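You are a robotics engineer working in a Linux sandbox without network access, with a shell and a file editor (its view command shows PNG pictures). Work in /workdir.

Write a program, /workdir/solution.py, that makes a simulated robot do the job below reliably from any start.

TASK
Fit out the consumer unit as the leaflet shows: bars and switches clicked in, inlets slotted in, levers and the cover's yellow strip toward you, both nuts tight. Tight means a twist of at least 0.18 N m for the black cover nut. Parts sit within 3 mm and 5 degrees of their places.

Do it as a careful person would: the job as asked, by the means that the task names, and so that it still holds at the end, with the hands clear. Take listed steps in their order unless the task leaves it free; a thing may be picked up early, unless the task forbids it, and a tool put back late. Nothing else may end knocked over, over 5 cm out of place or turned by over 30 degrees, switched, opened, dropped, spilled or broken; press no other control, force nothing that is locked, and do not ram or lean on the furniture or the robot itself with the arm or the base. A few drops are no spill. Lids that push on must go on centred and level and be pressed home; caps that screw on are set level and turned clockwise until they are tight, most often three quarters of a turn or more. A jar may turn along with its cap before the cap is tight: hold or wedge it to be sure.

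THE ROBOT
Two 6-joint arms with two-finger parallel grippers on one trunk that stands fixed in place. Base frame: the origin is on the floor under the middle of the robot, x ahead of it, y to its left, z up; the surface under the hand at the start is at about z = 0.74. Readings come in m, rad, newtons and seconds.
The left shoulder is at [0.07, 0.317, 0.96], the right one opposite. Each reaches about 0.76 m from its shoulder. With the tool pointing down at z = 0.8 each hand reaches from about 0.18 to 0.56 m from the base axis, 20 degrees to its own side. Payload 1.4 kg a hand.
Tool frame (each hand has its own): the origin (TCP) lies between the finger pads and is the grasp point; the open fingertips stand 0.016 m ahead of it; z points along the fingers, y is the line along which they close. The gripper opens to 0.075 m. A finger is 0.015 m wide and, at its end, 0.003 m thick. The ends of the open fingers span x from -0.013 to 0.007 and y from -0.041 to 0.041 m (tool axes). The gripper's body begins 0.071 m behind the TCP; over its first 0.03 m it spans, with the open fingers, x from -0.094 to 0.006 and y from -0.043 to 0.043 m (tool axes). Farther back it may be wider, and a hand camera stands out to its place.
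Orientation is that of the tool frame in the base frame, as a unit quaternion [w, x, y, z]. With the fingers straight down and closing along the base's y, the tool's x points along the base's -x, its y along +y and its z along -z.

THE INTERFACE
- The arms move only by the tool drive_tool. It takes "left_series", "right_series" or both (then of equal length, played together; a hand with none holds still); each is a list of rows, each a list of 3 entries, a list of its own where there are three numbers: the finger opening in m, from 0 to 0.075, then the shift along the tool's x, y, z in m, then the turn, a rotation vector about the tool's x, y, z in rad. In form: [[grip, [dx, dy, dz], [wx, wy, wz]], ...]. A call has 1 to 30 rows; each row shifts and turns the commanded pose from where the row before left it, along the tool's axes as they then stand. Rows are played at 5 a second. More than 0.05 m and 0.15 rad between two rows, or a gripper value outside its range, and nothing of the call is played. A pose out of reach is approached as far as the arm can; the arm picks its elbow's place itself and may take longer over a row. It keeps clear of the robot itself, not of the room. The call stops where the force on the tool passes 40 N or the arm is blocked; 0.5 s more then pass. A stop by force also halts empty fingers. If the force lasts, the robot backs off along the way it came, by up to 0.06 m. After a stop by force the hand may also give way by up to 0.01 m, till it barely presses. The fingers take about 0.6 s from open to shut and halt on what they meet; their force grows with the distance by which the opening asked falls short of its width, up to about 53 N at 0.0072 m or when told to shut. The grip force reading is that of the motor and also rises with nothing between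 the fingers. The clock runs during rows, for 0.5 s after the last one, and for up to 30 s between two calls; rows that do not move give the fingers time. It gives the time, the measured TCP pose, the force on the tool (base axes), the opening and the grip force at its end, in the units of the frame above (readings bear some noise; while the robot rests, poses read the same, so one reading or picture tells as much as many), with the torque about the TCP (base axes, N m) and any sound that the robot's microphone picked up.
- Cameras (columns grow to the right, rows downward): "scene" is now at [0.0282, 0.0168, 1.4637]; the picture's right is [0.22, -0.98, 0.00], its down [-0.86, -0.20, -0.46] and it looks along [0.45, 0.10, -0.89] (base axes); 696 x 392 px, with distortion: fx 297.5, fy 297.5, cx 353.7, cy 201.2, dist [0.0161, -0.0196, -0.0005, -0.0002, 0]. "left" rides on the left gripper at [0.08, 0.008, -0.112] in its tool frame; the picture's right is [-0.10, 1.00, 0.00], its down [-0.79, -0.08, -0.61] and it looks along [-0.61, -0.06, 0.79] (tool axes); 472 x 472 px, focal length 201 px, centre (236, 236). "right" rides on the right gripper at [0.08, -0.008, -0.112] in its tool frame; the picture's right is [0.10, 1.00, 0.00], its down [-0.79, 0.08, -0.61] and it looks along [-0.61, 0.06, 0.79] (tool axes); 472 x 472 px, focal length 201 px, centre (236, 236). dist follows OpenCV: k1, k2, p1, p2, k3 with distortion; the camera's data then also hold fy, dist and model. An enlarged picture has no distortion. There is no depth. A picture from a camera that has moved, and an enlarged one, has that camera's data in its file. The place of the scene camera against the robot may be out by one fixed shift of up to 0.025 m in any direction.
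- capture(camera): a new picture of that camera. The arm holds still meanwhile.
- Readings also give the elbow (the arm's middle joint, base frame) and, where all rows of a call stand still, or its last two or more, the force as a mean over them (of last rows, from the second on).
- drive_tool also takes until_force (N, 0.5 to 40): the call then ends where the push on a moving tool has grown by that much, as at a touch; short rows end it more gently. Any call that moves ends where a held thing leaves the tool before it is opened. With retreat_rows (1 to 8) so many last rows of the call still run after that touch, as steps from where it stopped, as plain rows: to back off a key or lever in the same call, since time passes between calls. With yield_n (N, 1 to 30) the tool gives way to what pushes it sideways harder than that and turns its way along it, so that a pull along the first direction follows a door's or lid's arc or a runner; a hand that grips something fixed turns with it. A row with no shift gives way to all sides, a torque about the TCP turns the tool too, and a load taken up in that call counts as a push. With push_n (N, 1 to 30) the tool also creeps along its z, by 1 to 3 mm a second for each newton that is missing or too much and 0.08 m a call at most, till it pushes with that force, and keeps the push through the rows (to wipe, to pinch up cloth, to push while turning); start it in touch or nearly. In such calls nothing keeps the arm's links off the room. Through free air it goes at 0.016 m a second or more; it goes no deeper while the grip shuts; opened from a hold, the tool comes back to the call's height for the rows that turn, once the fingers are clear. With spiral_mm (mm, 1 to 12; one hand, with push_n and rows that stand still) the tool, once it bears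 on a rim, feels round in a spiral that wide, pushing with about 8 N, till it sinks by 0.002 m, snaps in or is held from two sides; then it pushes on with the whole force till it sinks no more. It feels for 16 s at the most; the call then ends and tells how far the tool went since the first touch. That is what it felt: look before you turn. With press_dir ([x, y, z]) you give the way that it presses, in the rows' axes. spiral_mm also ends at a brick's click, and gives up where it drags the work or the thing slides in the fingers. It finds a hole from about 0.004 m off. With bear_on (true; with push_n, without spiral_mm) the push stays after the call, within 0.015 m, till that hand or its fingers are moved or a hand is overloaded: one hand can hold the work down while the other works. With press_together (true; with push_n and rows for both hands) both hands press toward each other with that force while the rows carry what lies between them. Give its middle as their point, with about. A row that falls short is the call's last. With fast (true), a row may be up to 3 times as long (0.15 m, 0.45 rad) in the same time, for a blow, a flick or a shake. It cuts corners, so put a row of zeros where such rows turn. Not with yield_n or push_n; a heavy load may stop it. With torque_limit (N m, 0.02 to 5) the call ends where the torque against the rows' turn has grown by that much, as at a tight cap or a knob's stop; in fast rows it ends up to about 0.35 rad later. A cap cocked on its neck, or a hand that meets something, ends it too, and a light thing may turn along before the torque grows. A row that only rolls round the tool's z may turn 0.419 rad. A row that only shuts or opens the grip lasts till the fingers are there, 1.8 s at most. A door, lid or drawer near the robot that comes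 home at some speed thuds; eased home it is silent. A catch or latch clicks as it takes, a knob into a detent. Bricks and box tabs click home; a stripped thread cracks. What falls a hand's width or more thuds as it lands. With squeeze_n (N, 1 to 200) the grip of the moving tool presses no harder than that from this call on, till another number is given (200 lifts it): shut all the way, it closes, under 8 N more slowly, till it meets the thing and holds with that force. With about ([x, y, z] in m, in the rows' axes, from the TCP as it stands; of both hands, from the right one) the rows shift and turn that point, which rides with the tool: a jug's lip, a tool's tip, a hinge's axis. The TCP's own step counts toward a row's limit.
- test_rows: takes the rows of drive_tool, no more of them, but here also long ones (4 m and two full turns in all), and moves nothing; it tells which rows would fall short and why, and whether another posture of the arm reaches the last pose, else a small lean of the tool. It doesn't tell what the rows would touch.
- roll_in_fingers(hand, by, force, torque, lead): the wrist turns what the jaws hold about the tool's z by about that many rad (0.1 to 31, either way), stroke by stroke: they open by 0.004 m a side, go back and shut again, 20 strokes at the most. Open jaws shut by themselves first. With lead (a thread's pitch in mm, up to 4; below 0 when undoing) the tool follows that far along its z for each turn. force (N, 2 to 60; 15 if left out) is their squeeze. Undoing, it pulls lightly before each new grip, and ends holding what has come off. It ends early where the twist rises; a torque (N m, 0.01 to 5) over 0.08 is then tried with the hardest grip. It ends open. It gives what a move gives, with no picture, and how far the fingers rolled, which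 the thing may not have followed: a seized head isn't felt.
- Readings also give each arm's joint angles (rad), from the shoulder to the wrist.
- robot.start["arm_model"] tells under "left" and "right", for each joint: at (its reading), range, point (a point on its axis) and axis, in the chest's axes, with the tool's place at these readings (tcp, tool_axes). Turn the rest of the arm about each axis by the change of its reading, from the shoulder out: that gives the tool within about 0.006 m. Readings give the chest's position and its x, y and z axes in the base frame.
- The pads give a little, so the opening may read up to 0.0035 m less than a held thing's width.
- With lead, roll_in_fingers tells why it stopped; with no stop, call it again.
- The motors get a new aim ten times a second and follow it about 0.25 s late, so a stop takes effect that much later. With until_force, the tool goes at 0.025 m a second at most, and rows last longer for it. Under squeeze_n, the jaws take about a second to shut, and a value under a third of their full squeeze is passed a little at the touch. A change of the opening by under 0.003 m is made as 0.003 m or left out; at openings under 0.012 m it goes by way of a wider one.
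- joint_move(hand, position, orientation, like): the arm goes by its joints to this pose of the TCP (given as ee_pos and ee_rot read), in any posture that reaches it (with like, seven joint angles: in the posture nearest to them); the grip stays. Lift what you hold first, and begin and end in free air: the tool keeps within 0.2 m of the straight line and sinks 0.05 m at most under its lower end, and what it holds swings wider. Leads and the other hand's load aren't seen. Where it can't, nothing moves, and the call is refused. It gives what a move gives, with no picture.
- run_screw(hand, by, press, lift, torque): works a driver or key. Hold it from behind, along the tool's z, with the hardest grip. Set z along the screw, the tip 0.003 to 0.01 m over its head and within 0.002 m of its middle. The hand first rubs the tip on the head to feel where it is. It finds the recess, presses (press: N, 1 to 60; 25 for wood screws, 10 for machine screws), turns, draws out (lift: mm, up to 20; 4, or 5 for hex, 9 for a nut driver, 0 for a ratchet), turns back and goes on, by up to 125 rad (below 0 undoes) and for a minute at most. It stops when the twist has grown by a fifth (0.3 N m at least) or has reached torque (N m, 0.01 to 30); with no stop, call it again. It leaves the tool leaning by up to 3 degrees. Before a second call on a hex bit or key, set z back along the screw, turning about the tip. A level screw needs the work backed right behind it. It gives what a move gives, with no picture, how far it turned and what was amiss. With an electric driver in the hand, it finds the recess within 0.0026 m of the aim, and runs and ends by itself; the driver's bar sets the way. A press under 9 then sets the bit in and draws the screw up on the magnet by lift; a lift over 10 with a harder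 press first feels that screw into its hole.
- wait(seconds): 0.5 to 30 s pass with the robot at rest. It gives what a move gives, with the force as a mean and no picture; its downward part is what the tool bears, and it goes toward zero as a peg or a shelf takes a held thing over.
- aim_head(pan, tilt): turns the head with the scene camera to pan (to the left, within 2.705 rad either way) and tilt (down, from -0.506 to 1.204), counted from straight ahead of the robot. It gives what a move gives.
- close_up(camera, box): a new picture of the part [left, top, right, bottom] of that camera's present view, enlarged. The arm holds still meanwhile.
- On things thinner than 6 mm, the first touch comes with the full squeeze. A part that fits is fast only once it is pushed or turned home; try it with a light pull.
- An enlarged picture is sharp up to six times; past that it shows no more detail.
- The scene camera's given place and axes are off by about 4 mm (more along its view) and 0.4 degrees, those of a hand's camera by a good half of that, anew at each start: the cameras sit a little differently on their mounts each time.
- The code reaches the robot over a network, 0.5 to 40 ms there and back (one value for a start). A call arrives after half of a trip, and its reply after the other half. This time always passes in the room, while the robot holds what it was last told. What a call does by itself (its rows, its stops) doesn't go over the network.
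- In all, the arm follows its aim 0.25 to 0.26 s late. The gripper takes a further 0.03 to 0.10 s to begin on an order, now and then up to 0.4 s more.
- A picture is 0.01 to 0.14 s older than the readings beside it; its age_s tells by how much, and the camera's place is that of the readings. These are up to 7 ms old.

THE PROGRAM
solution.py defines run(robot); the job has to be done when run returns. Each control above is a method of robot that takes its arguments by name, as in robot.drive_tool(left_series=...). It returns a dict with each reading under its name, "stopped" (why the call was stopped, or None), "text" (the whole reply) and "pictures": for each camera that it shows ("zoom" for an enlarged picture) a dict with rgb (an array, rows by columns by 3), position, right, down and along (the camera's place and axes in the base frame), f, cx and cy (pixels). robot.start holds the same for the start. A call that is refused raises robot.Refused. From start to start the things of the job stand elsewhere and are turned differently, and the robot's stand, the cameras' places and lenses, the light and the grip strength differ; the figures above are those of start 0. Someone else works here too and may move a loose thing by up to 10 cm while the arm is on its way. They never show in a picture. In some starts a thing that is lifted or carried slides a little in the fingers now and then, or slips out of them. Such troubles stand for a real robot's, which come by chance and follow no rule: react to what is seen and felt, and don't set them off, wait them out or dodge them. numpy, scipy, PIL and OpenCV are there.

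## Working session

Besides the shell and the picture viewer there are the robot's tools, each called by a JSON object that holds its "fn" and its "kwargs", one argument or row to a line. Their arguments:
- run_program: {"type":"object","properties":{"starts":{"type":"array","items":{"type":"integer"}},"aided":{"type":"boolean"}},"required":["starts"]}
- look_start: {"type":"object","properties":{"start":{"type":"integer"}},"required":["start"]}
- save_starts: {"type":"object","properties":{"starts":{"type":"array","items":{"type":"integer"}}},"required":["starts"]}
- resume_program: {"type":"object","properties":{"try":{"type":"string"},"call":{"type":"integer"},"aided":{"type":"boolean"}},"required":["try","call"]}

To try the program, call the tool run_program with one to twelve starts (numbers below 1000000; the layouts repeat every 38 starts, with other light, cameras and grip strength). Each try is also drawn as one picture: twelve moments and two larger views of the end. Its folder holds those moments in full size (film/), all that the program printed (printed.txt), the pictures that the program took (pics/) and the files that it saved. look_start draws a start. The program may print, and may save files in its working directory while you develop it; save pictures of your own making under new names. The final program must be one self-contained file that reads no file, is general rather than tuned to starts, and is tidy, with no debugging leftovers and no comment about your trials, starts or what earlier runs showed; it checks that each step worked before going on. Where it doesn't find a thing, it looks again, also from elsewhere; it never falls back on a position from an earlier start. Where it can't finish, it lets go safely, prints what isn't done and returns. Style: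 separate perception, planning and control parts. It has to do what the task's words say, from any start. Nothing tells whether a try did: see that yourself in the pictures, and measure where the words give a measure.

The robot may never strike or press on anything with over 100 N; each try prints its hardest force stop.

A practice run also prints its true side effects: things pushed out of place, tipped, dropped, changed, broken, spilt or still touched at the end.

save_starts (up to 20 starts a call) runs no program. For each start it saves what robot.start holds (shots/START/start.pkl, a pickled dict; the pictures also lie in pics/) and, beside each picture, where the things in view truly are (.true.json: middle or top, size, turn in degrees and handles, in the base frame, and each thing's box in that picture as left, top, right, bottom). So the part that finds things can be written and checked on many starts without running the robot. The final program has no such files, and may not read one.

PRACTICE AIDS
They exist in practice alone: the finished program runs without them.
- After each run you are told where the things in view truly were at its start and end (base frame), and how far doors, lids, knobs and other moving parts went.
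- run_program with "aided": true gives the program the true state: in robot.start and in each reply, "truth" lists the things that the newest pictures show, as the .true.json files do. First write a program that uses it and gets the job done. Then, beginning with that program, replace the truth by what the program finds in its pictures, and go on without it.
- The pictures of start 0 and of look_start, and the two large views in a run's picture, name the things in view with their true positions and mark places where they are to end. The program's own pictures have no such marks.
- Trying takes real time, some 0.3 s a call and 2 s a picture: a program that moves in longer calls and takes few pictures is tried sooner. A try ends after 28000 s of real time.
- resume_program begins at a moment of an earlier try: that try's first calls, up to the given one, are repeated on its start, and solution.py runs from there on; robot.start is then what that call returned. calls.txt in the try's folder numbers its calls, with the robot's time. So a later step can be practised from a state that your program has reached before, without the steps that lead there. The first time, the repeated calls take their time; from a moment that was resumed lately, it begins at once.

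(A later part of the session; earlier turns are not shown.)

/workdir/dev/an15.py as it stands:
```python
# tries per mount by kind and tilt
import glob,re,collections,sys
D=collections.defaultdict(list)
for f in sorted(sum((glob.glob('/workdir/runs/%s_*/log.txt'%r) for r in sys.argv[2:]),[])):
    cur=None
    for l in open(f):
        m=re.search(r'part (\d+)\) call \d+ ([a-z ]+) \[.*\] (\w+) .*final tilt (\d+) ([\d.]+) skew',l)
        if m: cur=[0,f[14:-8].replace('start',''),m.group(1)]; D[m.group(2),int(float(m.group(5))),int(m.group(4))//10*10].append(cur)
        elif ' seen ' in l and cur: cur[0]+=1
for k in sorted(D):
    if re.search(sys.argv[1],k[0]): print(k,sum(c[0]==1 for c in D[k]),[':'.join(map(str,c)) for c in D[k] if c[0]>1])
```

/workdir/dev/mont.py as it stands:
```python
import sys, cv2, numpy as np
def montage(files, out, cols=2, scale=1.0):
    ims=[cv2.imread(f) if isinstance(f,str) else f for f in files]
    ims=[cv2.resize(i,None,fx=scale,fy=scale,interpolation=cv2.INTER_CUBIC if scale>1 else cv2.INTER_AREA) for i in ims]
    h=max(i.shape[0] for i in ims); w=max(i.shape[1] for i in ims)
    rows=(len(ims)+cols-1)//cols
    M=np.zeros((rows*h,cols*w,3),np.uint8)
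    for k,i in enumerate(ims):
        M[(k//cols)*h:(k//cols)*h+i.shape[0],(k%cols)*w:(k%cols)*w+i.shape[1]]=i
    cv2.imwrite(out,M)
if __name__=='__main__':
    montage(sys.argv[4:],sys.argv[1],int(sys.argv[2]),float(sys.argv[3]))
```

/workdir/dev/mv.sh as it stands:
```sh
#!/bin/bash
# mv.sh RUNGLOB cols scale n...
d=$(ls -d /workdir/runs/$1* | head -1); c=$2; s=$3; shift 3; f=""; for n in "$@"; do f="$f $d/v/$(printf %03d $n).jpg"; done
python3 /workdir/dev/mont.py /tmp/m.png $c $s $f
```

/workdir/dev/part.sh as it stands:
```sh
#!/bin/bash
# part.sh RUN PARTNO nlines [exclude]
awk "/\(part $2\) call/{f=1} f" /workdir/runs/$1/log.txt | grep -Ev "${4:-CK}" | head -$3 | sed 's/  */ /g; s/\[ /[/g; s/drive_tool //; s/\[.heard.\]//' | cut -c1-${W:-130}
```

```bash
cd /workdir/dev; python3 sm.py 041; W=170 ./part.sh ../runs/041_start44 1 60 "CK|look"; echo; W=170 ./part.sh ../runs/041_start51 17 40
```

```text
041_start112 1:rR. 2:llR. 3:llR. 4:R. 5:R. 6:R. 7:R. 8:llL. 9:llR[847@408 right arm fell short: stopped in row 5 (right hand): held thing left tool; ]rrR. 10:R. 11:L. 12:L. 13:r[1168@580 leakage switch is not where it should be]R. 14:lR. 15:lR. 16:lR. 17:r[1488@794 fingers did not get round cover]rR. 18:L.S''''''''''''!!!! 19:R...S''''''''''!!' T 2368
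041_start43 1:lL. 2:llL. 3:llR. 4:R. 5:R. 6:R. 7:R. 8:lR. 9:lR. 10:R. 11:R.. 12:lR. 13:l~lR. 14:lR. 15:lR. 16:lR. 17:R. 18:L.S''''''''''!!!' 19:R.S''''''''''!!!!! T 2092
041_start44 1:lllllll[273@143 left arm fell short: stopped in row 8 (left hand): held thing left tool; co]lllllllllll T 612
041_start47 1:llL. 2:rR. 3:llR. 4:L......[535@211 inlet does not go into its place]L. 5:L. 6:R. 7:R. 8:lL. 9:lL. 10:L. 11:L. 12:L. 13:lR. 14:L. 15:lR. 16:lR. 17:rR. 18:L.S''''''''''!!!!!! 19:lR..S''''''''''!!!''!' T 2262
041_start48 1:llL. 2:rrR. 3:l[351@166 neutral bar is not where it should be]rR. 4:L.. 5:R. 6:R. 7:R. 8:lL. 9:rR.{ 443 heard: snap, pop ['heard'} 10:R. 11:L.. 12:lR. 13:lllR. 14:R.{ 667 heard: snap, pop ['heard'} 15:lR. 16:lR. 17:R. 18:L.S'''''''''''''!!!! 19:lR.S''''''''''!!!! T 2137
041_start49 1:lrR. 2:lR. 3:lR. 4:R. 5:R. 6:R. 7:lR. 8:llL. 9:lR. 10:R. 11:R. 12:lR. 13:lR. 14:lR. 15:lR. 16:lR. 17:R. 18:L...S'''''''''''''''''!!! 19:lR.S''''''''''!!!! T 2223
041_start51 1:llL. 2:lL. 3:llR. 4:R... 5:R. 6:R.... 7:R. 8:lL[700@338 left arm fell short: stopped in row 7 (left hand): held thing left tool; co]L. 9:l[791@388 left arm fell short: stopped in row 24 (left hand): held thing left tool; c]rR. 10:L. 11:L. 12:L. 13:l[1029@532 left arm fell short: stopped in row 8 (left hand): held thing left tool; co]l[1057@556 left arm fell short: stopped in row 7 (left hand): held thing left tool; co]lr[1113@600 leakage switch is not where it should be]R. 14:L. 15:lR. 16:lR. 17:R. 18:L[1420@792 a nut is no longer where it was]L[1438@813 a nut is no longer where it was]L[1460@832 a nut is no longer where it was]L[1483@851 a nut is no longer where it was] <<KeyError: 'too many troubles'>> T 1487
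041_start52 1:lR. 2:llR. 3:llR. 4:L. 5:R. 6:R. 7:lR. 8:lL. 9:L. 10:L. 11:L. 12:L. 13:lR. 14:L.. 15:lR. 16:lR. 17:R. 18:L.S''''''''''!!' 19:lR.S'''''''''''' T 2000
 90 earth bar (part 1) call 40 breaker [277.1 126.3 776.5] left 1.02 set down tilt 0 44.20 skew 0 lean 0
 100 at [0.3 -1.9 0.3 0.3 -0.2 0.2]
 106 hold [0.7 -0.1 -1.2 0.4 -0.4 -0.1] 43.70 w 1.28
 114 down [-0.3 0.1 1.0 0.0 0.1 0.1] w 1.23
 118 rests (0.88,115)
 119 earth bar (part 1) call 58 breaker [315.9 193.0 776.5] left 1.02 set down tilt 0 44.20 skew 0 lean 0
 127 at [-0.7 -0.9 -0.6 -0.1 -0.0 -0.1]
 133 hold [0.7 -0.0 0.7 0.1 -0.2 0.1] 44.10 w 1.30
 142 down [-1.2 -0.9 1.0 -0.1 0.2 0.0] w 0.91
 145 rests (0.88,115)
 150 earth bar (part 1) call 75 breaker [341.1 119.8 776.5] left 1.02 set down tilt 0 44.20 skew 0 lean 0
 160 at [-1.2 -0.0 -0.0 0.1 -0.1 -0.1]
 164 hold [0.7 -0.1 -0.4 0.0 -0.4 0.1] 43.70 w 1.09
 170 down [-0.2 -1.3 1.2 -0.0 0.0 0.0] w 1.01
 172 rests (0.89,115)
 177 earth bar (part 1) call 92 breaker [323.7 121.5 776.5] left 1.02 set down tilt 0 44.20 skew 0 lean 0
 184 at [-0.0 -0.5 -0.3 0.1 0.1 0.0]
 189 hold [-0.1 -0.0 0.3 0.3 -0.2 0.1] 43.70 w 1.12
 195 down [0.2 0.1 0.7 0.1 0.0 0.0] w 1.15
 197 rests (0.90,115)
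 202 earth bar (part 1) call 109 breaker [324.6 120.4 776.5] left 1.02 set down tilt 0 44.20 skew 0 lean 0
 210 at [-0.2 -0.3 -0.2 -0.2 -0.0 0.1]
 215 hold [0.2 -0.1 -1.2 0.1 -0.3 -0.1] 43.70 w 1.20
 222 down [-0.3 -0.8 0.5 -0.2 0.0 0.1] w 1.20
 225 rests (0.89,115)
 231 earth bar (part 1) call 126 breaker [324.6 120.7 776.5] left 1.02 set down tilt 0 44.20 skew 0 lean 0
 240 at [-0.2 -0.5 0.3 0.0 0.0 0.1]
 245 hold [0.0 -0.1 -0.2 0.1 -0.2 -0.1] 43.70 w 1.27
 252 down [-0.3 -1.1 0.9 -0.1 0.0 0.0] w 1.27
 256 rests (0.89,115)
 260 earth bar (part 1) call 143 breaker [324.6 120.7 776.5] left 1.02 set down tilt 0 44.20 skew 0 lean 0
 269 at [-0.1 -0.1 -0.4 0.2 0.1 0.1]
 273 !! 151 stopped in row 8 (left hand): the held thing left the tool; the commanded pose is now the measured one []
 273 TROUBLE the left arm fell short: stopped in row 8 (left hand): the held thing left the tool; the commanded pose is now the measured one
 289 found [('breaker', array([311.4, 125.9, 776.5]), array([0.0, 0.0, 1.0]), (0.84, np.float64(0.97)))] #43
 291 earth bar (part 1) call 167 breaker [311.4 125.9 776.5] left 1.02 set down tilt 0 44.20 skew 0 lean 0
 302 at [1.2 0.9 -0.4 -0.3 0.4 0.4]
 308 hold [-0.3 0.1 0.3 -0.2 -0.3 0.1] 43.70 w 1.08
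 317 refit 0.65 0.83 True [-1.8 1.9 -4.4 1.0 -0.4 -0.3]
 320 down [-0.2 0.1 1.0 0.1 -0.1 -0.1] w 1.02
 323 rests (0.84,122)
 328 earth bar (part 1) call 186 breaker [323.6 118.6 776.5] left 1.02 set down tilt 0 44.20 skew 0 lean 0
 336 at [-0.2 -0.3 0.4 0.3 0.1 -0.0]
 340 hold [0.4 0.1 -0.6 0.0 -0.4 0.1] 43.70 w 1.23
 346 down [0.2 -1.0 1.0 -0.1 -0.0 0.1] w 1.23
 350 rests (0.85,122)
 354 earth bar (part 1) call 203 breaker [326.2 120.0 776.5] left 1.02 set down tilt 0 44.20 skew 0 lean 0
 361 at [0.3 -1.8 0.8 0.2 0.1 -0.2]
 367 hold [-0.0 0.1 0.2 0.0 -0.4 0.1] 43.70 w 1.16
 373 down [0.0 -0.2 0.8 -0.1 -0.0 0.2] w 1.02
 376 rests (0.84,122)
 380 earth bar (part 1) call 221 breaker [324.8 119.5 776.5] left 1.02 set down tilt 0 44.20 skew 0 lean 0
 388 at [0.2 -0.6 -0.3 -0.1 -0.0 -0.0]
 392 hold [-0.0 0.1 0.2 0.3 -0.2 0.1] 43.70 w 1.30
 399 down [0.4 -0.5 1.5 -0.2 -0.0 0.1] w 1.30
 402 rests (0.85,122)
 406 earth bar (part 1) call 238 breaker [325.6 119.6 776.5] left 1.02 set down tilt 0 44.20 skew 0 lean 0
 414 at [0.5 -0.7 -0.1 -0.1 0.0 0.1]
 419 hold [-0.6 0.1 -0.9 0.2 -0.2 -0.0] 43.70 w 1.26
 426 down [0.1 0.0 1.1 0.1 -0.1 -0.1] w 1.26

1379 cover (part 17) call 772 cover [465.5 -459.0 763.0] right 1.14 final tilt 5 52.80 skew 0 lean 0
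1382 look #201 r (0.92,381) corr [0.2 0.0 1.1] 0.0
1384 look #202 r (0.89,369) corr [0.0 0.0 0.0] 0.1
1384 at [-0.3 0.1 -0.5 0.0 0.1 -0.1]
1389 look #203 r (0.87,375) corr [0.0 0.0 0.0] 0.0 held (0.87,375)
1389 hold [0.2 -0.1 -0.2 0.0 -0.0 0.1] 52.50 w 2.41
1394 look #204 r (0.80,691) corr [-0.5 1.2 -0.1] 0.1 held (0.80,347)
1397 look #205 r (0.76,758) corr [0.4 -0.9 -0.6] 0.0 held (0.80,354)
1399 hover [0.5 -0.0 -0.6 -0.0 -0.3 -0.1]
1402 look #206 r (0.90,714) corr [-0.0 0.0 0.2] 0.1 held (0.92,282)
1402 seen [-0.5 -0.3 9.7 -0.1 0.1 0.1] bend 1.15
1405 seat [-0.3 0.4 0.3 -0.1 -0.0 -0.0]
1408 look #207 r (0.94,634) corr [0.2 0.5 0.1] 0.0
1408 sits 0.95 0.28
1409 nut (part 18) call 792 nut [338.4 395.7 753.2] left 1.07 final tilt 10 24.00 skew 0 lean 0
1419 look #208 l (0.87,147) corr [-0.1 -0.0 -0.2] 0.0
1420 wood nut 0.79 320.40
1420 TROUBLE a nut is no longer where it was
1431 found [('nut', array([475.3, 383.3, 753.2]), array([0.0, 0.0, 1.0]), (0.9, np.float64(0.76)))] #209
1431 nut (part 18) call 813 nut [338.7 395.7 753.2] left 1.07 final tilt 10 24.00 skew 0 lean 0
1437 look #210 l (0.88,158) corr [0.1 0.1 -0.0] 0.0
1438 wood nut 0.81 320.40
1438 TROUBLE a nut is no longer where it was
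1452 found [('nut', array([475.2, 383.2, 753.2]), array([0.0, 0.0, 1.0]), (0.9, np.float64(0.7)))] #211
1453 nut (part 18) call 832 nut [338.1 395.5 753.2] left 1.07 final tilt 10 24.00 skew 0 lean 0
1458 look #212 l (0.88,156) corr [-0.0 0.0 -0.1] 0.0
1460 wood nut 0.79 320.40
1460 TROUBLE a nut is no longer where it was
1475 found [('nut', array([475.1, 383.2, 753.2]), array([0.0, 0.0, 1.0]), (0.9, np.float64(0.75)))] #213
1475 nut (part 18) call 851 nut [338.3 395.6 753.2] left 1.07 final tilt 10 24.00 skew 0 lean 0
1481 look #214 l (0.88,147) corr [-0.1 -0.1 -0.2] 0.0
1483 wood nut 0.76 320.40
1483 TROUBLE a nut is no longer where it was
1487 Traceback (most recent call last):
 File "solution.py", line 2512, in do
 if self.advance(step):
 ~~~~~~~~~~~~^^^^^^
 File "solution.py", line 2497, in advance
 self.fetch(step)
 ~~~~~~~~~~^^^^^^
```

```bash
cd /workdir/dev; ./mv.sh 041_start51 2 0.6 208 210; cd ../runs; for p in "112:not where it should" "112:did not get round" "48:not where it should" "51:not where it should"; do echo "== $p"; grep -v CK 041_start${p%%:*}/log.txt | grep -B8 -A3 "TROUBLE.*${p#*:}" | sed 's/  */ /g; s/\[ /[/g; s/array//g; s/np.float64//' | cut -c1-150; done; cd ../dev;  W=120 ./part.sh ../runs/041_start47 4 45 "CK|look"
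```

```text
== 112:not where it should
1150 look #156 r (0.67,801) corr [-0.5 -1.2 -1.2] 0.2 held (0.63,67)
1150 hold [-1.2 -2.4 -0.3 -14.4 -0.0 -15.0] 48.00 w 1.19
1161 refit 0.58 0.63 False [-0.1 -0.7 0.4 -0.1 -0.0 -0.0]
1161 look #157 r (0.58,73) corr [0.0 0.0 0.0] 0.0 held (0.58,73)
1165 down [1.9 0.2 0.5 -0.1 -0.3 0.1] w 1.35
1168 look #158 r (0.12,100) RR corr [0.0 0.0 0.0] 0.0
1168 rests (0.12,100)
1168 found [] #159
1168 TROUBLE the leakage switch is not where it should be
1180 found [('leakage switch', ([299.9, -641.3, 757.9]), ([1.0, 0.0, 0.0]), (0.92, (0.93)))] #160
1181 leakage switch (part 13) call 618 leakage switch [299.9 -641.3 757.9] right 2.08 final tilt 55 44.20 skew 0 lean 0
1186 look #161 r (0.94,264) corr [-0.2 -0.4 0.1] 0.1
== 112:did not get round
1470 sits 0.91 0.18
1470 latches lacking 0
1471 cover (part 17) call 794 cover [342.9 -414.8 763.0] right 2.13 set down tilt 0 52.80 skew 0 lean 0
1476 look #204 r (0.89,627) corr [0.1 0.4 -0.2] 0.1
1482 look #205 r (0.18,492) RR corr [0.0 0.0 0.0] 0.0
1482 at [-0.2 -0.1 -10.7 0.0 -0.1 0.1]
1485 look #206 r (0.21,438) RR corr [0.0 0.0 0.0] 0.0
1485 at [-0.2 -0.3 -10.1 0.1 -0.1 0.1]
1488 TROUBLE the fingers did not get round the cover
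1504 review cover 0.09 522
1504 found [('cover', ([289.4, -467.9, 763.0]), ([0.0, 0.0, 1.0]), (0.75, (0.9)))] #207
1505 cover (part 17) call 817 cover [289.4 -467.9 763.0] right 2.13 set down tilt 0 52.80 skew 0 lean 0
== 48:not where it should
 331 at [0.7 -1.6 0.8 0.5 0.2 0.2]
 337 look #48 l (0.91,850) corr [-0.2 0.1 -0.1] 0.1 held (0.94,152)
 337 hold [0.1 1.5 0.0 4.6 -1.1 -9.7] 60.80 w 0.47
 343 look #49 l (0.89,1022) corr [-0.8 0.6 -1.0] 0.1 held (0.92,158)
 347 down [0.1 -0.4 1.5 -0.3 0.1 -0.1] w 0.43
 350 look #50 l (0.79,1147) corr [0.1 0.5 -0.0] 0.1
 350 rests (0.26,171)
 351 found [] #51
 351 TROUBLE the neutral bar is not where it should be
 364 found [('neutral bar', ([359.1, 41.7, 746.5]), ([0.0, 1.0, 0.0]), (0.88, (0.88)))] #52
 366 neutral bar (part 3) call 204 neutral bar [359.1 41.7 746.5] right 2.82 set down tilt 35 60.00 skew 0 lean 0
 374 look #53 r (0.84,1268) corr [0.6 1.0 0.2] 0.2
== 51:not where it should
1086 hold [-1.5 0.1 -0.7 0.1 0.2 -0.3] 44.00 w 1.98
1093 look #158 l (0.85,721) corr [-0.5 -1.0 -0.1] 0.1 held (0.75,67)
1096 down [1.2 -0.3 -0.8 -0.0 -0.0 0.2] w 2.10
1099 look #159 l (0.85,940) corr [-0.5 -0.6 0.2] 0.1
1099 rests (0.89,78)
1100 leakage switch (part 13) call 600 leakage switch [234.6 29.0 757.9] right 2.37 set down tilt 50 44.20 skew 0 lean 0
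1112 look #160 r (0.79,599) corr [0.4 -0.3 0.5] 0.1
1113 found [] #161
1113 TROUBLE the leakage switch is not where it should be
1127 found [('leakage switch', ([234.5, 28.8, 757.9]), ([1.0, 0.0, 0.0]), (0.89, (0.9)))] #162
1127 leakage switch (part 13) call 623 leakage switch [234.5 28.8 757.9] right 1.91 final tilt 55 44.20 skew 0 lean 0
1134 look #163 r (0.85,600) corr [-0.1 -0.6 -0.1] 0.1
 396 inlet (part 4) call 211 inlet [328.8 -78.5 758.0] left 1.63 final tilt 25 14.80 skew 0 lean 0
 414 at [1.3 -1.0 0.2 0.1 0.4 0.3]
 420 hold [-1.5 0.0 -1.7 0.0 -0.2 0.1] 12.80 w 0.21
 434 hover [1.6 2.3 -0.5 0.3 -0.2 0.0]
 436 hover [-0.6 0.8 0.9 0.4 0.1 0.1]
 443 seen [1.8 0.8 21.9 0.3 -0.3 -0.7] bend 0.49
 450 hover [1.1 3.2 -1.2 0.4 -0.1 -0.2]
 452 hover [1.0 0.2 -0.4 0.1 -0.3 -0.0]
 459 seen [1.9 0.7 23.0 0.5 0.3 -0.1] bend 0.49
 466 hover [1.4 0.8 0.0 0.1 -0.2 0.1]
 467 hover [-0.7 -1.3 1.1 -0.3 0.2 -0.0]
 469 hover [-0.7 -2.2 1.9 -0.3 -0.0 0.0]
 476 seen [-3.5 -6.9 24.5 -0.7 1.4 0.2] bend 0.50
 484 hover [1.4 1.4 -2.3 0.2 -0.3 -0.1]
 485 hover [-1.4 -2.5 4.0 -0.1 0.3 0.2]
 487 hover [0.6 -0.5 -0.7 -0.3 -0.0 -0.0]
 496 seen [2.2 0.9 22.7 -0.2 0.3 -0.3] bend 0.54
 505 hover [0.5 -0.6 -0.0 -0.1 -0.1 0.1]
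 512 seen [1.9 0.8 23.2 0.2 0.4 0.5] bend 0.53
 520 hover [0.1 1.5 0.1 0.2 -0.0 0.0]
 523 hover [0.3 -0.2 -0.5 -0.0 -0.1 -0.1]
 532 seen [2.0 1.2 23.1 0.4 0.4 -0.4] bend 0.51
 535 TROUBLE the inlet does not go into its place
 555 down [0.8 -1.3 1.2 0.0 -0.1 0.1] w 0.22
 558 rests (0.85,105)
 573 found [] #77
 575 inlet (part 4) call 289 inlet [372.1 209.9 758.0] left 1.67 final tilt 20 14.80 skew 0 lean 0
 590 at [-0.3 -0.1 0.5 0.0 -0.1 0.3]
 596 hold [0.3 -0.0 -1.1 0.0 -0.2 0.1] 12.80 w 0.20
 620 hover [0.2 -0.9 1.0 0.1 -0.1 -0.2]
 627 seen [0.1 0.5 14.6 0.0 -0.1 0.0] bend 0.80
 631 seat [0.5 0.2 0.2 -0.1 -0.1 -0.0]
 635 sits 0.74 0.72
 637 inlet (part 5) call 312 inlet [351.5 74.5 758.0] left 2.09 final tilt 35 44.00 skew 0 lean 0
 649 at [1.6 -1.0 1.0 0.1 0.1 -0.3]
 655 hold [0.0 -0.0 -0.0 -0.0 -0.8 -0.1] 42.80 w 0.19
 668 hover [-0.1 -0.3 -2.1 0.2 0.0 0.2]
 675 seen [0.1 -1.6 14.6 -0.1 0.3 0.3] bend 0.69
 677 seat [-0.2 -0.4 4.0 0.1 -0.1 -0.1]
 679 seat [0.1 0.0 1.7 0.1 -0.1 0.0]
 683 sits 0.86 0.29
 683 inlet (part 6) call 335 inlet [406.9 -160.0 758.0] right 2.09 final tilt 35 44.00 skew 0 lean 0
 699 at [0.9 -0.1 0.4 0.0 0.2 0.3]
 704 hold [-0.4 -0.1 -0.5 -0.3 -1.8 0.1] 42.80 w 0.20
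 716 hover [0.8 -1.9 0.2 -0.5 0.0 -0.0]
```

View /tmp/m.png

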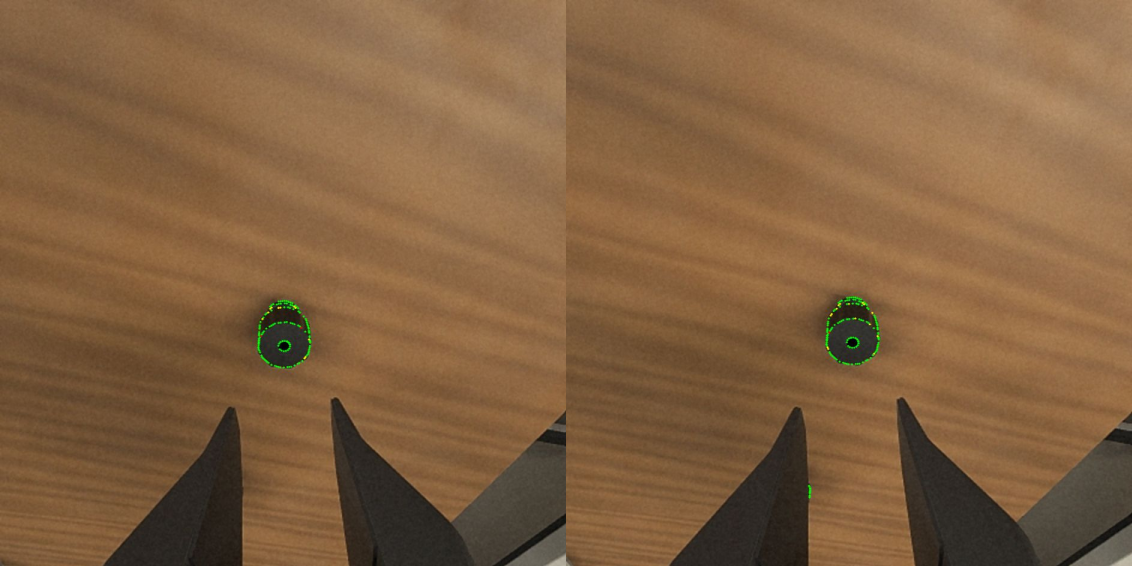

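```bash
cd /workdir/dev; R=../runs; python3 mont.py /tmp/m.png 3 0.5 $R/041_start112/v/15[568].jpg $R/041_start48/v/04[8].jpg $R/041_start48/v/050.jpg $R/041_start51/v/160.jpg; grep -E "part (13|3)\) call" $R/041_start112/log.txt $R/041_start48/log.txt | cut -c1-190; python3 an15.py inlet "04*" | tail -30
```

```text
../runs/041_start112/log.txt: 302 neutral bar (part 3) call 155 neutral bar [479.1 427.0 746.5] left 3.70 set down tilt 5 60.00 skew 0 lean 0
../runs/041_start112/log.txt: 337 neutral bar (part 3) call 175 neutral bar [399.0 434.8 746.5] left 2.61 set down tilt 35 60.00 skew 0 lean 0
../runs/041_start112/log.txt: 371 neutral bar (part 3) call 194 neutral bar [308.8 -30.3 753.0] right 1.13 final tilt 0 13.00 skew 0 lean 0
../runs/041_start112/log.txt:1125 leakage switch (part 13) call 580 leakage switch [602.3  -2.9 757.9] right 6.36 set down tilt 45 44.00 skew 22 lean 0
../runs/041_start112/log.txt:1181 leakage switch (part 13) call 618 leakage switch [ 299.9 -641.3  757.9] right 2.08 final tilt 55 44.20 skew 0 lean 0
../runs/041_start48/log.txt: 315 neutral bar (part 3) call 166 neutral bar [379.2 124.1 746.5] left 3.68 set down tilt 30 60.00 skew 11 lean 0
../runs/041_start48/log.txt: 366 neutral bar (part 3) call 204 neutral bar [359.1  41.7 746.5] right 2.82 set down tilt 35 60.00 skew 0 lean 0
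../runs/041_start48/log.txt: 403 neutral bar (part 3) call 224 neutral bar [ 280.5 -586.0  753.0] right 1.13 final tilt 0 13.00 skew 0 lean 0
../runs/041_start48/log.txt:1035 leakage switch (part 13) call 561 breaker [596.3 364.3 776.5] left 1.20 set down tilt 25 17.70 skew 0 lean 0
../runs/041_start48/log.txt:1069 leakage switch (part 13) call 581 leakage switch [746.1 244.0 757.9] left 4.30 set down tilt 55 44.00 skew 0 lean 0
../runs/041_start48/log.txt:1098 leakage switch (part 13) call 601 leakage switch [504.6 344.6 757.9] left 2.37 set down tilt 50 44.20 skew 0 lean 0
../runs/041_start48/log.txt:1127 leakage switch (part 13) call 618 leakage switch [338.1  29.9 776.5] right 1.14 final tilt 10 44.20 skew 0 lean 0
('inlet', 14, 0) 1 []
('inlet', 14, 10) 12 ['4:041_51:6']
('inlet', 14, 20) 12 ['2:040_60:4', '6:041_47:4', '3:041_51:4']
('inlet', 14, 30) 1 []
('inlet', 44, 10) 1 []
('inlet', 44, 20) 2 []
('inlet', 44, 30) 16 ['2:041_48:4']
('inlet', 44, 40) 4 ['2:040_116:5']
('inlet', 44, 50) 1 ['2:040_170:4']
```

View /tmp/m.png

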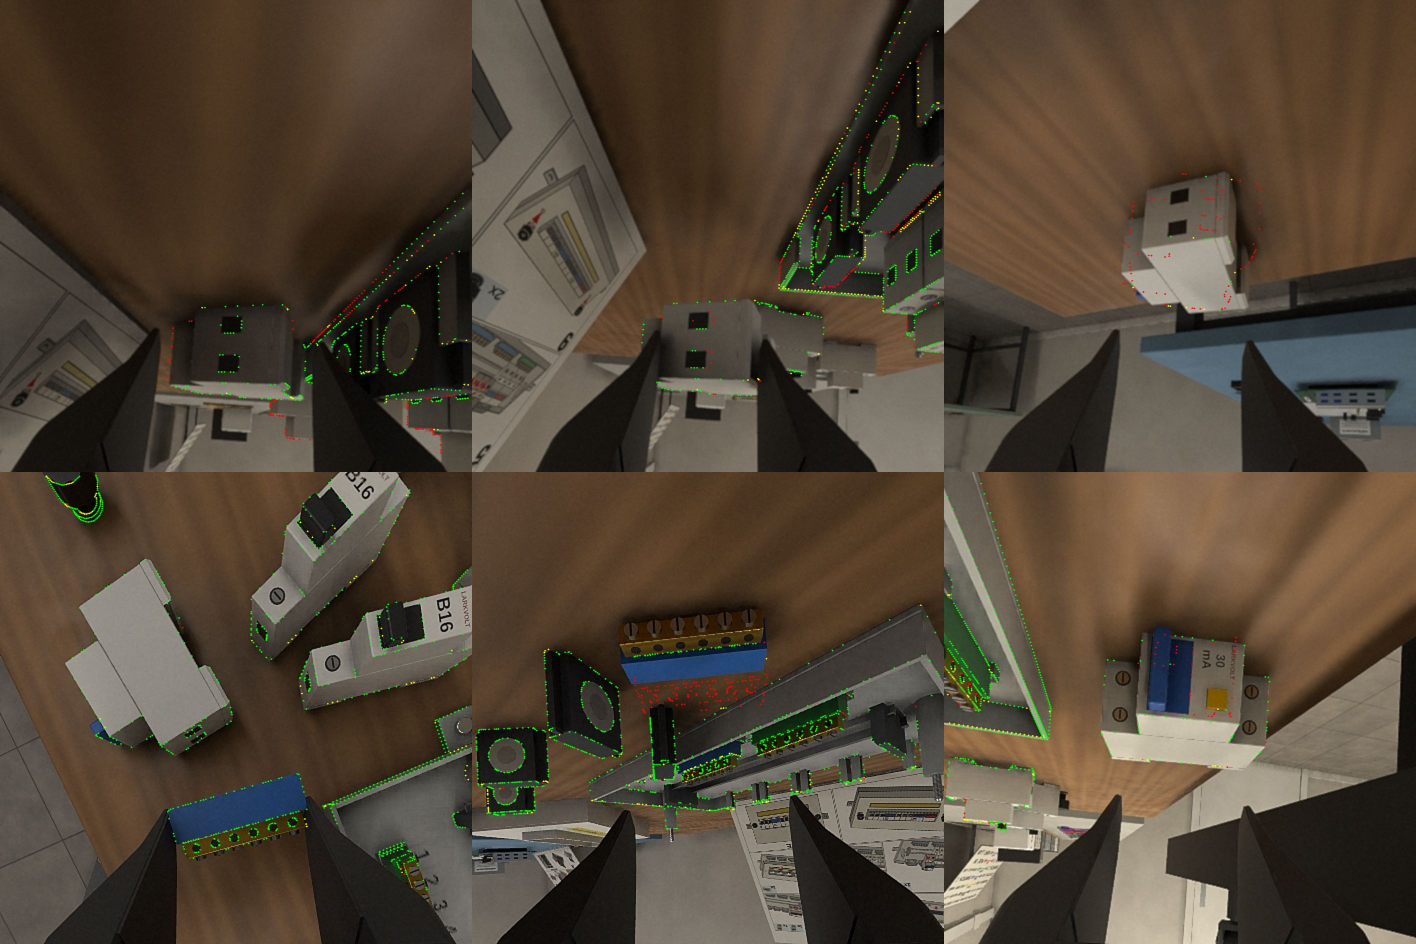

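```bash
cd /workdir/dev; W=100 ./part.sh ../runs/041_start51 4 32 "CK|look|hover| at "; W=100 ./part.sh ../runs/040_start60 4 7 "CK|look|hover| at "; grep -h "inlet (part" -A30 ../runs/04*/log.txt | grep -E "inlet \(part.*final|seen|  hold" | awk '/inlet/{w=$(NF-4); t=$(NF-5); f=1} /hold/{h=$0} /seen/&&f{f=0; if(w<20) print t, h, $0}' | sed 's/  */ /g; s/\[ /[/g; s/ [0-9]* hold//; s/12.[0-9]* w [0-9.]* [0-9]* seen//' | sort -n
```

```text
 394 inlet (part 4) call 210 inlet [253.1 -163.8 758.0] right 1.68 final tilt 25 14.80 skew 0 lean 0
 408 hold [1.3 -0.5 -0.8 -0.8 0.1 0.6] 13.10 w 0.20
 429 seen [3.0 -5.3 24.0 -1.2 -1.1 -0.1] bend 0.67
 440 seen [0.0 -4.5 24.2 -1.0 -0.5 -0.1] bend 0.68
 454 seen [-1.4 -0.0 15.3 -0.1 0.0 -0.1] bend 0.67
 456 seat [-1.1 0.8 0.4 0.2 0.3 0.0]
 461 sits 0.86 0.69
 462 inlet (part 5) call 240 inlet [263.5 -222.4 758.0] right 1.35 final tilt 15 14.80 skew 0 lean 0
 480 hold [-1.0 -0.7 -0.6 -0.9 -0.6 0.4] 13.10 w 0.20
 501 seen [0.1 0.4 16.4 0.1 -0.6 -0.2] bend 1.05
 504 seat [-0.1 1.5 2.6 0.3 -0.1 -0.3]
 506 seat [0.0 1.4 -1.0 0.3 -0.1 -0.3]
 510 sits 0.58 0.57
 511 inlet (part 6) call 261 inlet [213.7 8.2 758.0] right 1.20 final tilt 10 14.80 skew 0 lean 0
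 518 wood inlet 0.28 320.40
 526 hold [-1.0 -0.5 -0.7 -0.6 -0.9 0.2] 13.10 w 0.22
 553 seen [5.6 -2.7 26.8 0.5 -1.1 -0.0] bend 1.10
 569 seen [0.6 1.0 24.1 -0.1 -0.4 -0.5] bend 1.15
 586 seen [2.3 -4.3 27.9 -0.6 -1.3 0.4] bend 1.12
 600 seen [-0.2 0.6 19.9 0.0 0.0 -1.3] bend 1.15
 603 seat [1.6 2.0 11.2 1.1 -1.3 -1.3]
 606 seat [1.6 2.8 8.1 1.1 -1.1 -1.1]
 610 sits 0.59 0.62
 611 inlet (part 7) call 299 inlet [212.9 89.9 758.0] right 1.39 final tilt 10 14.80 skew 0 lean 0
 626 hold [-0.6 -0.4 0.6 -0.6 -0.9 0.1] 13.10 w 0.20
 648 seen [0.4 -0.0 14.9 -0.3 -0.5 -0.3] bend 1.21
 651 seat [0.3 0.5 0.2 0.2 -0.1 -0.1]
 654 sits 0.65 0.48
 654 main switch (part 8) call 319 main switch [572.4 463.8 757.9] left 2.36 set down tilt 50 44.20 
 673 hold [-0.3 -0.2 -0.2 -0.4 -0.0 -0.1] 44.00 w 1.93
 685 down [-0.3 0.5 0.7 0.2 0.1 -0.1] w 1.91
 688 rests (0.94,65)
 370 inlet (part 4) call 210 inlet [257.9 20.4 758.0] left 1.21 final tilt 20 14.80 skew 0 lean 0
 383 wood nut 0.42 320.40
 383 wood nut 0.33 449.60
 389 hold [-0.2 0.4 -0.1 0.0 -0.3 -0.2] 12.90 w 0.20
 403 seen [3.4 3.6 24.5 0.8 -0.8 0.1] bend 0.87
 413 seen [-1.9 -0.0 11.5 0.4 0.2 0.2] bend 0.90
 415 seat [-1.2 -0.1 0.9 0.1 0.3 0.1]
5 [-0.6 -0.2 -0.5 -0.5 0.0 0.0] 13.10 w 0.20 493 seen [0.9 0.0 15.1 0.0 -0.4 -0.4] bend 1.02
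10 [-0.2 -0.2 0.5 -0.3 -0.4 0.2] 13.10 w 0.20 458 seen [0.9 -0.2 15.7 -0.0 -0.3 -0.7] bend 1.01
10 [-0.6 -0.4 0.6 -0.6 -0.9 0.1] 13.10 w 0.20 648 seen [0.4 -0.0 14.9 -0.3 -0.5 -0.3] bend 1.21
10 [-0.6 0.4 0.6 0.1 -0.2 -0.1] 13.20 w 0.21 471 seen [-0.3 0.2 20.1 -1.0 0.4 0.0] bend 0.63
10 [-0.7 -0.1 -1.8 -0.6 -0.8 -0.0]  [0.4 -0.2 15.6 -0.0 -0.8 -0.3] bend 1.09
10 [-1.0 -0.5 -0.7 -0.6 -0.9 0.2] 13.10 w 0.22 553 seen [5.6 -2.7 26.8 0.5 -1.1 -0.0] bend 1.10
10 [-1.3 -0.2 -0.3 -0.3 -0.5 0.1] 13.20 w 0.21 673 seen [0.3 -0.3 12.8 0.0 0.0 0.1] bend 1.02
10 [0.4 -0.3 -0.1 -0.4 -0.7 0.4] 13.30 w 0.21 659 seen [0.4 -0.4 19.8 -0.2 -0.6 -0.1] bend 0.93
15 [-0.5 -0.0 -0.1 -0.1 -0.3 -0.3] 13.20 w 0.19 580 seen [0.2 -0.2 14.9 0.0 0.0 -0.0] bend 0.91
15 [-0.7 0.3 -0.6 0.2 -0.3 -0.0]  [-0.1 0.1 14.1 0.2 0.2 -0.2] bend 0.88
15 [-1.0 -0.7 -0.6 -0.9 -0.6 0.4] 13.10 w 0.20 501 seen [0.1 0.4 16.4 0.1 -0.6 -0.2] bend 1.05
15 [0.6 -0.3 0.6 -0.5 -0.3 -0.0] 13.20 w 0.20 581 seen [0.9 0.3 15.1 0.3 -0.4 0.2] bend 0.88
15 [0.6 -0.5 0.1 -0.7 -0.1 -0.3] 13.10 w 0.19 541 seen [0.9 0.3 16.3 0.4 -0.5 -0.1] bend 0.81
15 [0.8 -0.5 0.2 -0.8 -0.3 0.1]  [-0.3 -0.6 20.7 -0.6 -1.2 -1.3] bend 0.82
20 [-0.2 0.4 -0.1 0.0 -0.3 -0.2]  [3.4 3.6 24.5 0.8 -0.8 0.1] bend 0.87
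20 [0.3 -0.0 -1.1 0.0 -0.2 0.1]  [0.1 0.5 14.6 0.0 -0.1 0.0] bend 0.80
20 [0.5 -0.2 0.7 -0.5 -0.2 0.1] 13.20 w 0.24 496 seen [-0.0 -0.5 14.1 -0.2 0.2 0.0] bend 0.85
20 [0.8 -0.2 -0.9 -0.5 -0.1 0.5] 13.30 w 0.22 609 seen [0.7 -1.6 20.9 -0.3 -0.3 0.2] bend 0.90
25 [-0.0 -0.5 -0.9 -1.0 0.1 0.1] 13.10 w 0.21 493 seen [-0.8 0.0 14.3 0.2 0.1 -0.1] bend 0.76
25 [-0.6 0.1 -1.2 0.0 -0.5 -0.5]  [-2.5 0.4 14.8 0.3 1.0 -0.2] bend 0.42
25 [-0.6 0.1 0.8 -0.4 -0.4 -0.1]  [0.2 -0.0 15.3 -0.5 0.2 0.5] bend 0.62
25 [-0.8 -0.1 0.9 -0.0 -0.8 0.1] 13.00 w 0.20 422 seen [0.3 0.2 14.8 -0.8 -0.0 -0.0] bend 0.72
25 [-1.4 -0.4 -2.0 -0.6 -0.3 0.3]  [0.5 0.3 13.9 -0.4 -0.2 0.0] bend 0.51
25 [-1.5 0.0 -1.7 0.0 -0.2 0.1]  [1.8 0.8 21.9 0.3 -0.3 -0.7] bend 0.49
25 [-2.2 -0.4 -1.9 -0.2 0.2 0.3] 13.00 w 0.21 487 seen [0.3 -0.3 9.1 0.1 -0.3 -0.1] bend 0.88
25 [0.2 0.1 0.7 -0.6 -0.1 -0.7] 13.10 w 0.21 492 seen [0.2 0.3 13.8 0.4 0.4 -0.3] bend 0.53
25 [0.5 -0.2 -0.4 -0.3 -0.8 0.2] 13.00 w 0.20 455 seen [0.3 -0.3 15.5 -0.2 -0.3 0.3] bend 0.61
25 [1.0 -0.2 -0.1 -0.2 -0.6 0.4] 13.20 w 0.21 534 seen [0.0 -0.3 14.3 0.1 -0.2 0.6] bend 0.83
25 [1.3 -0.5 -0.8 -0.8 0.1 0.6] 13.10 w 0.20 429 seen [3.0 -5.3 24.0 -1.2 -1.1 -0.1] bend 0.67
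30 [1.0 -0.3 0.3 -0.5 -0.4 0.4] 13.00 w 0.20 423 seen [0.7 -0.1 8.5 -1.1 -0.3 0.1] bend 0.35
```

```bash
cd /workdir/dev; W=100 ./part.sh ../runs/041_start51 6 36 "CK| at "; cat src/f_track.py; ./mv.sh 041_start51 3 0.5 $(awk '/\(part 6\) call/{f=1} f' ../runs/041_start51/log.txt | grep -B1 seen | grep -o '#[0-9]*' | tr -d '#' | head -3)
```

```text
 511 inlet (part 6) call 261 inlet [213.7 8.2 758.0] right 1.20 final tilt 10 14.80 skew 0 lean 0
 517 look #77 r (0.85,703) corr [-0.2 0.1 0.3] 0.1
 518 wood inlet 0.28 320.40
 520 look #78 r (0.91,391) corr [-0.5 0.4 -0.2] 0.0
 526 look #79 r (0.84,704) corr [0.1 0.2 0.6] 0.1 held (0.86,108)
 526 hold [-1.0 -0.5 -0.7 -0.6 -0.9 0.2] 13.10 w 0.22
 535 look #80 r (0.73,805) corr [-0.4 -0.1 -0.0] 0.0 held (0.73,100)
 537 look #81 r (0.72,645) corr [0.4 0.0 0.2] 0.1 held (0.72,109)
 541 hover [1.3 -1.6 2.6 -0.2 -0.1 -0.1]
 542 hover [-1.1 1.4 -2.1 -0.1 0.1 0.3]
 544 hover [1.4 0.0 2.2 0.2 -0.3 -0.2]
 553 look #82 r (0.72,490) corr [0.1 0.3 0.2] 0.1 held (0.72,104)
 553 seen [5.6 -2.7 26.8 0.5 -1.1 -0.0] bend 1.10
 556 look #83 r (0.76,585) corr [-0.2 -0.5 -0.5] 0.1 held (0.77,106)
 560 hover [0.2 -0.4 0.3 -0.1 -0.2 -0.1]
 569 look #84 r (0.72,556) corr [0.3 0.6 0.5] 0.0 held (0.60,118)
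 569 seen [0.6 1.0 24.1 -0.1 -0.4 -0.5] bend 1.15
 574 look #85 r (0.75,621) corr [-0.6 -0.1 -0.3] 0.1 held (0.75,120)
 579 hover [0.3 -1.2 0.6 -0.0 -0.2 -0.1]
 586 look #86 r (0.72,506) corr [0.6 0.5 0.5] 0.1 held (0.71,120)
 586 seen [2.3 -4.3 27.9 -0.6 -1.3 0.4] bend 1.12
 589 look #87 r (0.75,640) corr [-0.2 -0.5 -0.2] 0.0 held (0.76,116)
 592 hover [0.5 -1.0 1.1 -0.1 -0.2 -0.1]
 600 look #88 r (0.70,519) corr [-0.6 0.2 0.0] 0.1 held (0.61,119)
 600 seen [-0.2 0.6 19.9 0.0 0.0 -1.3] bend 1.15
 603 seat [1.6 2.0 11.2 1.1 -1.3 -1.3]
 606 seat [1.6 2.8 8.1 1.1 -1.1 -1.1]
 610 look #89 r (0.73,1018) corr [0.7 -1.1 -0.4] 0.2
 610 sits 0.59 0.62
 611 inlet (part 7) call 299 inlet [212.9 89.9 758.0] right 1.39 final tilt 10 14.80 skew 0 lean 0
 617 look #90 r (0.85,483) corr [-0.2 0.5 0.2] 0.0
 621 look #91 r (0.78,328) corr [-0.3 -0.1 -0.3] 0.0
 626 look #92 r (0.82,491) corr [0.2 -0.2 0.1] 0.1 held (0.84,110)
 626 hold [-0.6 -0.4 0.6 -0.6 -0.9 0.1] 13.10 w 0.20
 634 look #93 r (0.72,702) corr [-0.0 0.3 -0.0] 0.0 held (0.91,111)
 636 look #94 r (0.76,586) corr [-0.1 0.1 0.1] 0.0 held (0.91,111)


# ======================================================================================
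# Perception: where a hand truly is
# ======================================================================================


class ArmModel:
    """Learns from the hand's camera how the true tool pose differs from the motors' readings.

    A Kalman filter holds six values each for: the place of the arm's foot, the joints' offsets,
    their sag, their play, the play taken up by weight, the tool's seat, and a rest that is
    only valid near the present posture.
    """
    FOOT, OFFSET, SEAT, REST = (slice(k, k + 6) for k in (0, 6, 30, 36))
    USUAL = 1e-3 * np.ravel([[0, 0, 0, 0, -10, 0], [0] * 6, [0, 0.6, -0.5, 8, 6, 1], [-2.8, -0.7, 0, -0.4, -0.8, -0.8],
                             [0, 0, 0, 1.5, 2, 1.3], [0] * 6, [0] * 6])
    SPREAD = 1e-3 * np.ravel([[25, 25, 6, 5, 12, 8], [15, 15, 15, 55, 50, 40], [0, 1, 1.5, 4, 5, 3], [0.7] * 6,
                              [0, 0, 0, 1.5, 1.5, 2], [1.5, 1.5, 1.5, 5, 5, 5], [0.8, 0.8, 0.7, 2.5, 2.5, 2.5]])
    HALF_PLAY = 0.003

    def __init__(self, kinematics):
        self.kinematics = kinematics
        self.values, self.covariance = self.USUAL.copy(), np.diag(self.SPREAD ** 2)

    def _motion(self, *parts):
        twist = sum(self.values[part] for part in parts)
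        return pose(twist[:3], rot(twist[3:]))

    def _joint_errors(self, q, play):
        """The matrix that turns the filter's values into errors of the joint angles."""
        load = self.kinematics.weight_torques(q)
        factors = (0, 1, load, play, np.tanh(load / 0.08), 0, 0)
        return np.hstack([np.eye(6) * factor for factor in factors])

    def tool(self, q, play=0.0):
        true = q + self._joint_errors(q, play) @ self.values
        return self._motion(self.FOOT) @ self.kinematics.forward(true) @ self._motion(self.SEAT, self.REST)

    def rough_chain(self, q):
        """Joints' points and axes and the tool's pose for many readings, without sag and play."""
        points, axes, T = self.kinematics.chain(q + self.values[self.OFFSET])
        foot = self._motion(self.FOOT)
        return apply(foot, points), axes, foot @ T @ self._motion(self.SEAT, self.REST)

    def rough_joints(self, T):
        """Readings for many tool poses, without sag and play, and their room to the limits."""
        plain = inv(self._motion(self.FOOT)) @ T @ inv(self._motion(self.SEAT, self.REST))
        return self.kinematics.inverse(plain, self.values[self.OFFSET])

    def joints(self, T, play=0.0):
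        q, _ = self.rough_joints(T)
        return q + self.values[self.OFFSET] - self._joint_errors(q, play) @ self.values

    def moved(self, change):
        """Forgets the local rest as the joints move away."""
        keep = np.ones(42)
        keep[self.REST] = np.exp(-0.15 - np.linalg.norm(change) / 0.7)
        self.values *= keep
        self.covariance = self.covariance * np.outer(keep, keep) + np.diag((1 - keep ** 2) * self.SPREAD ** 2)

    def _effect(self, q, play):
        T = self.kinematics.forward(q)
        H = self.kinematics.jacobian(q + self.values[self.OFFSET]) @ self._joint_errors(q, play)
        H[:, self.SEAT] = H[:, self.REST] = np.kron(np.eye(2), self.tool(q, play)[:3, :3])
        H[:, self.FOOT] = np.eye(6)
        H[:3, 3:6] = np.cross(np.eye(3), T[:3, 3]).T
        return H

    def _widened(self, slip):
        """The covariance, if the arm is taken to have slipped so many times beyond what is usual."""
        return self.covariance + np.diag(slip * np.r_[[0] * 36, [0.005] * 3, [0.012] * 3]) ** 2

    def doubt(self, q, play=0.0, slip=0):
        """A root of the covariance of the tool's shift and turn."""
        H = self._effect(q, play)
        return np.linalg.cholesky(H @ self._widened(slip) @ H.T)

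    def learn(self, q, play, T, left, slip=0):
        """Takes in that the tool was seen at T; `left` is the covariance left, in units of the doubt."""
        self.covariance = self._widened(slip)
        root = self.doubt(q, play)
        gain = np.linalg.solve(root, self._effect(q, play) @ self.covariance).T
        for _ in range(3):
            now = self.tool(q, play)
            self.values += gain @ np.linalg.solve(root, np.r_[T[:3, 3] - now[:3, 3], rotvec(T @ inv(now))])
        self.covariance += gain @ (left - np.eye(6)) @ gain.T


def align_roughly(picture, freedom, world, carried):
    """Moves a badly known camera until the picture shows wood where the table is bare."""
    grid = np.mgrid[4:picture.size[0]:14, 4:picture.size[1]:14].reshape(2, -1).T.astype(float)
    scenery = Scenery(picture, carried + world.bodies)
    solid, depth, _ = scenery.cast(grid)
    on_things = scenery.body[solid] >= len(carried)
    things = apply(picture.T, picture.rays(grid[on_things]) * depth[on_things, None])
    wood = picture.on_level(grid[solid < 0], TABLE_Z)
    wood = wood[world.inside_table(wood) > 0][::2]
    random = np.random.default_rng(0)
    mean, covariance = np.zeros(6), np.eye(6)
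    for _ in range(6):
        amounts = random.multivariate_normal(mean, covariance, 1000)
        twists = amounts @ freedom.basis.T
        moved = (np.vstack([things, wood]) - freedom.pivot - twists[:, None, :3]) @ rot(twists[:, 3:]) + freedom.pivot
        wooden = picture.classes_at(picture.project(moved)) == WOODEN
        score = wooden[:, len(things):].sum(1) - wooden[:, :len(things)].sum(1) - 0.3 * (amounts ** 2).sum(1)
        best = amounts[np.argsort(-score)[:50]]
        mean, covariance = best.mean(0), np.cov(best.T)
    freedom.move(best[0])
```

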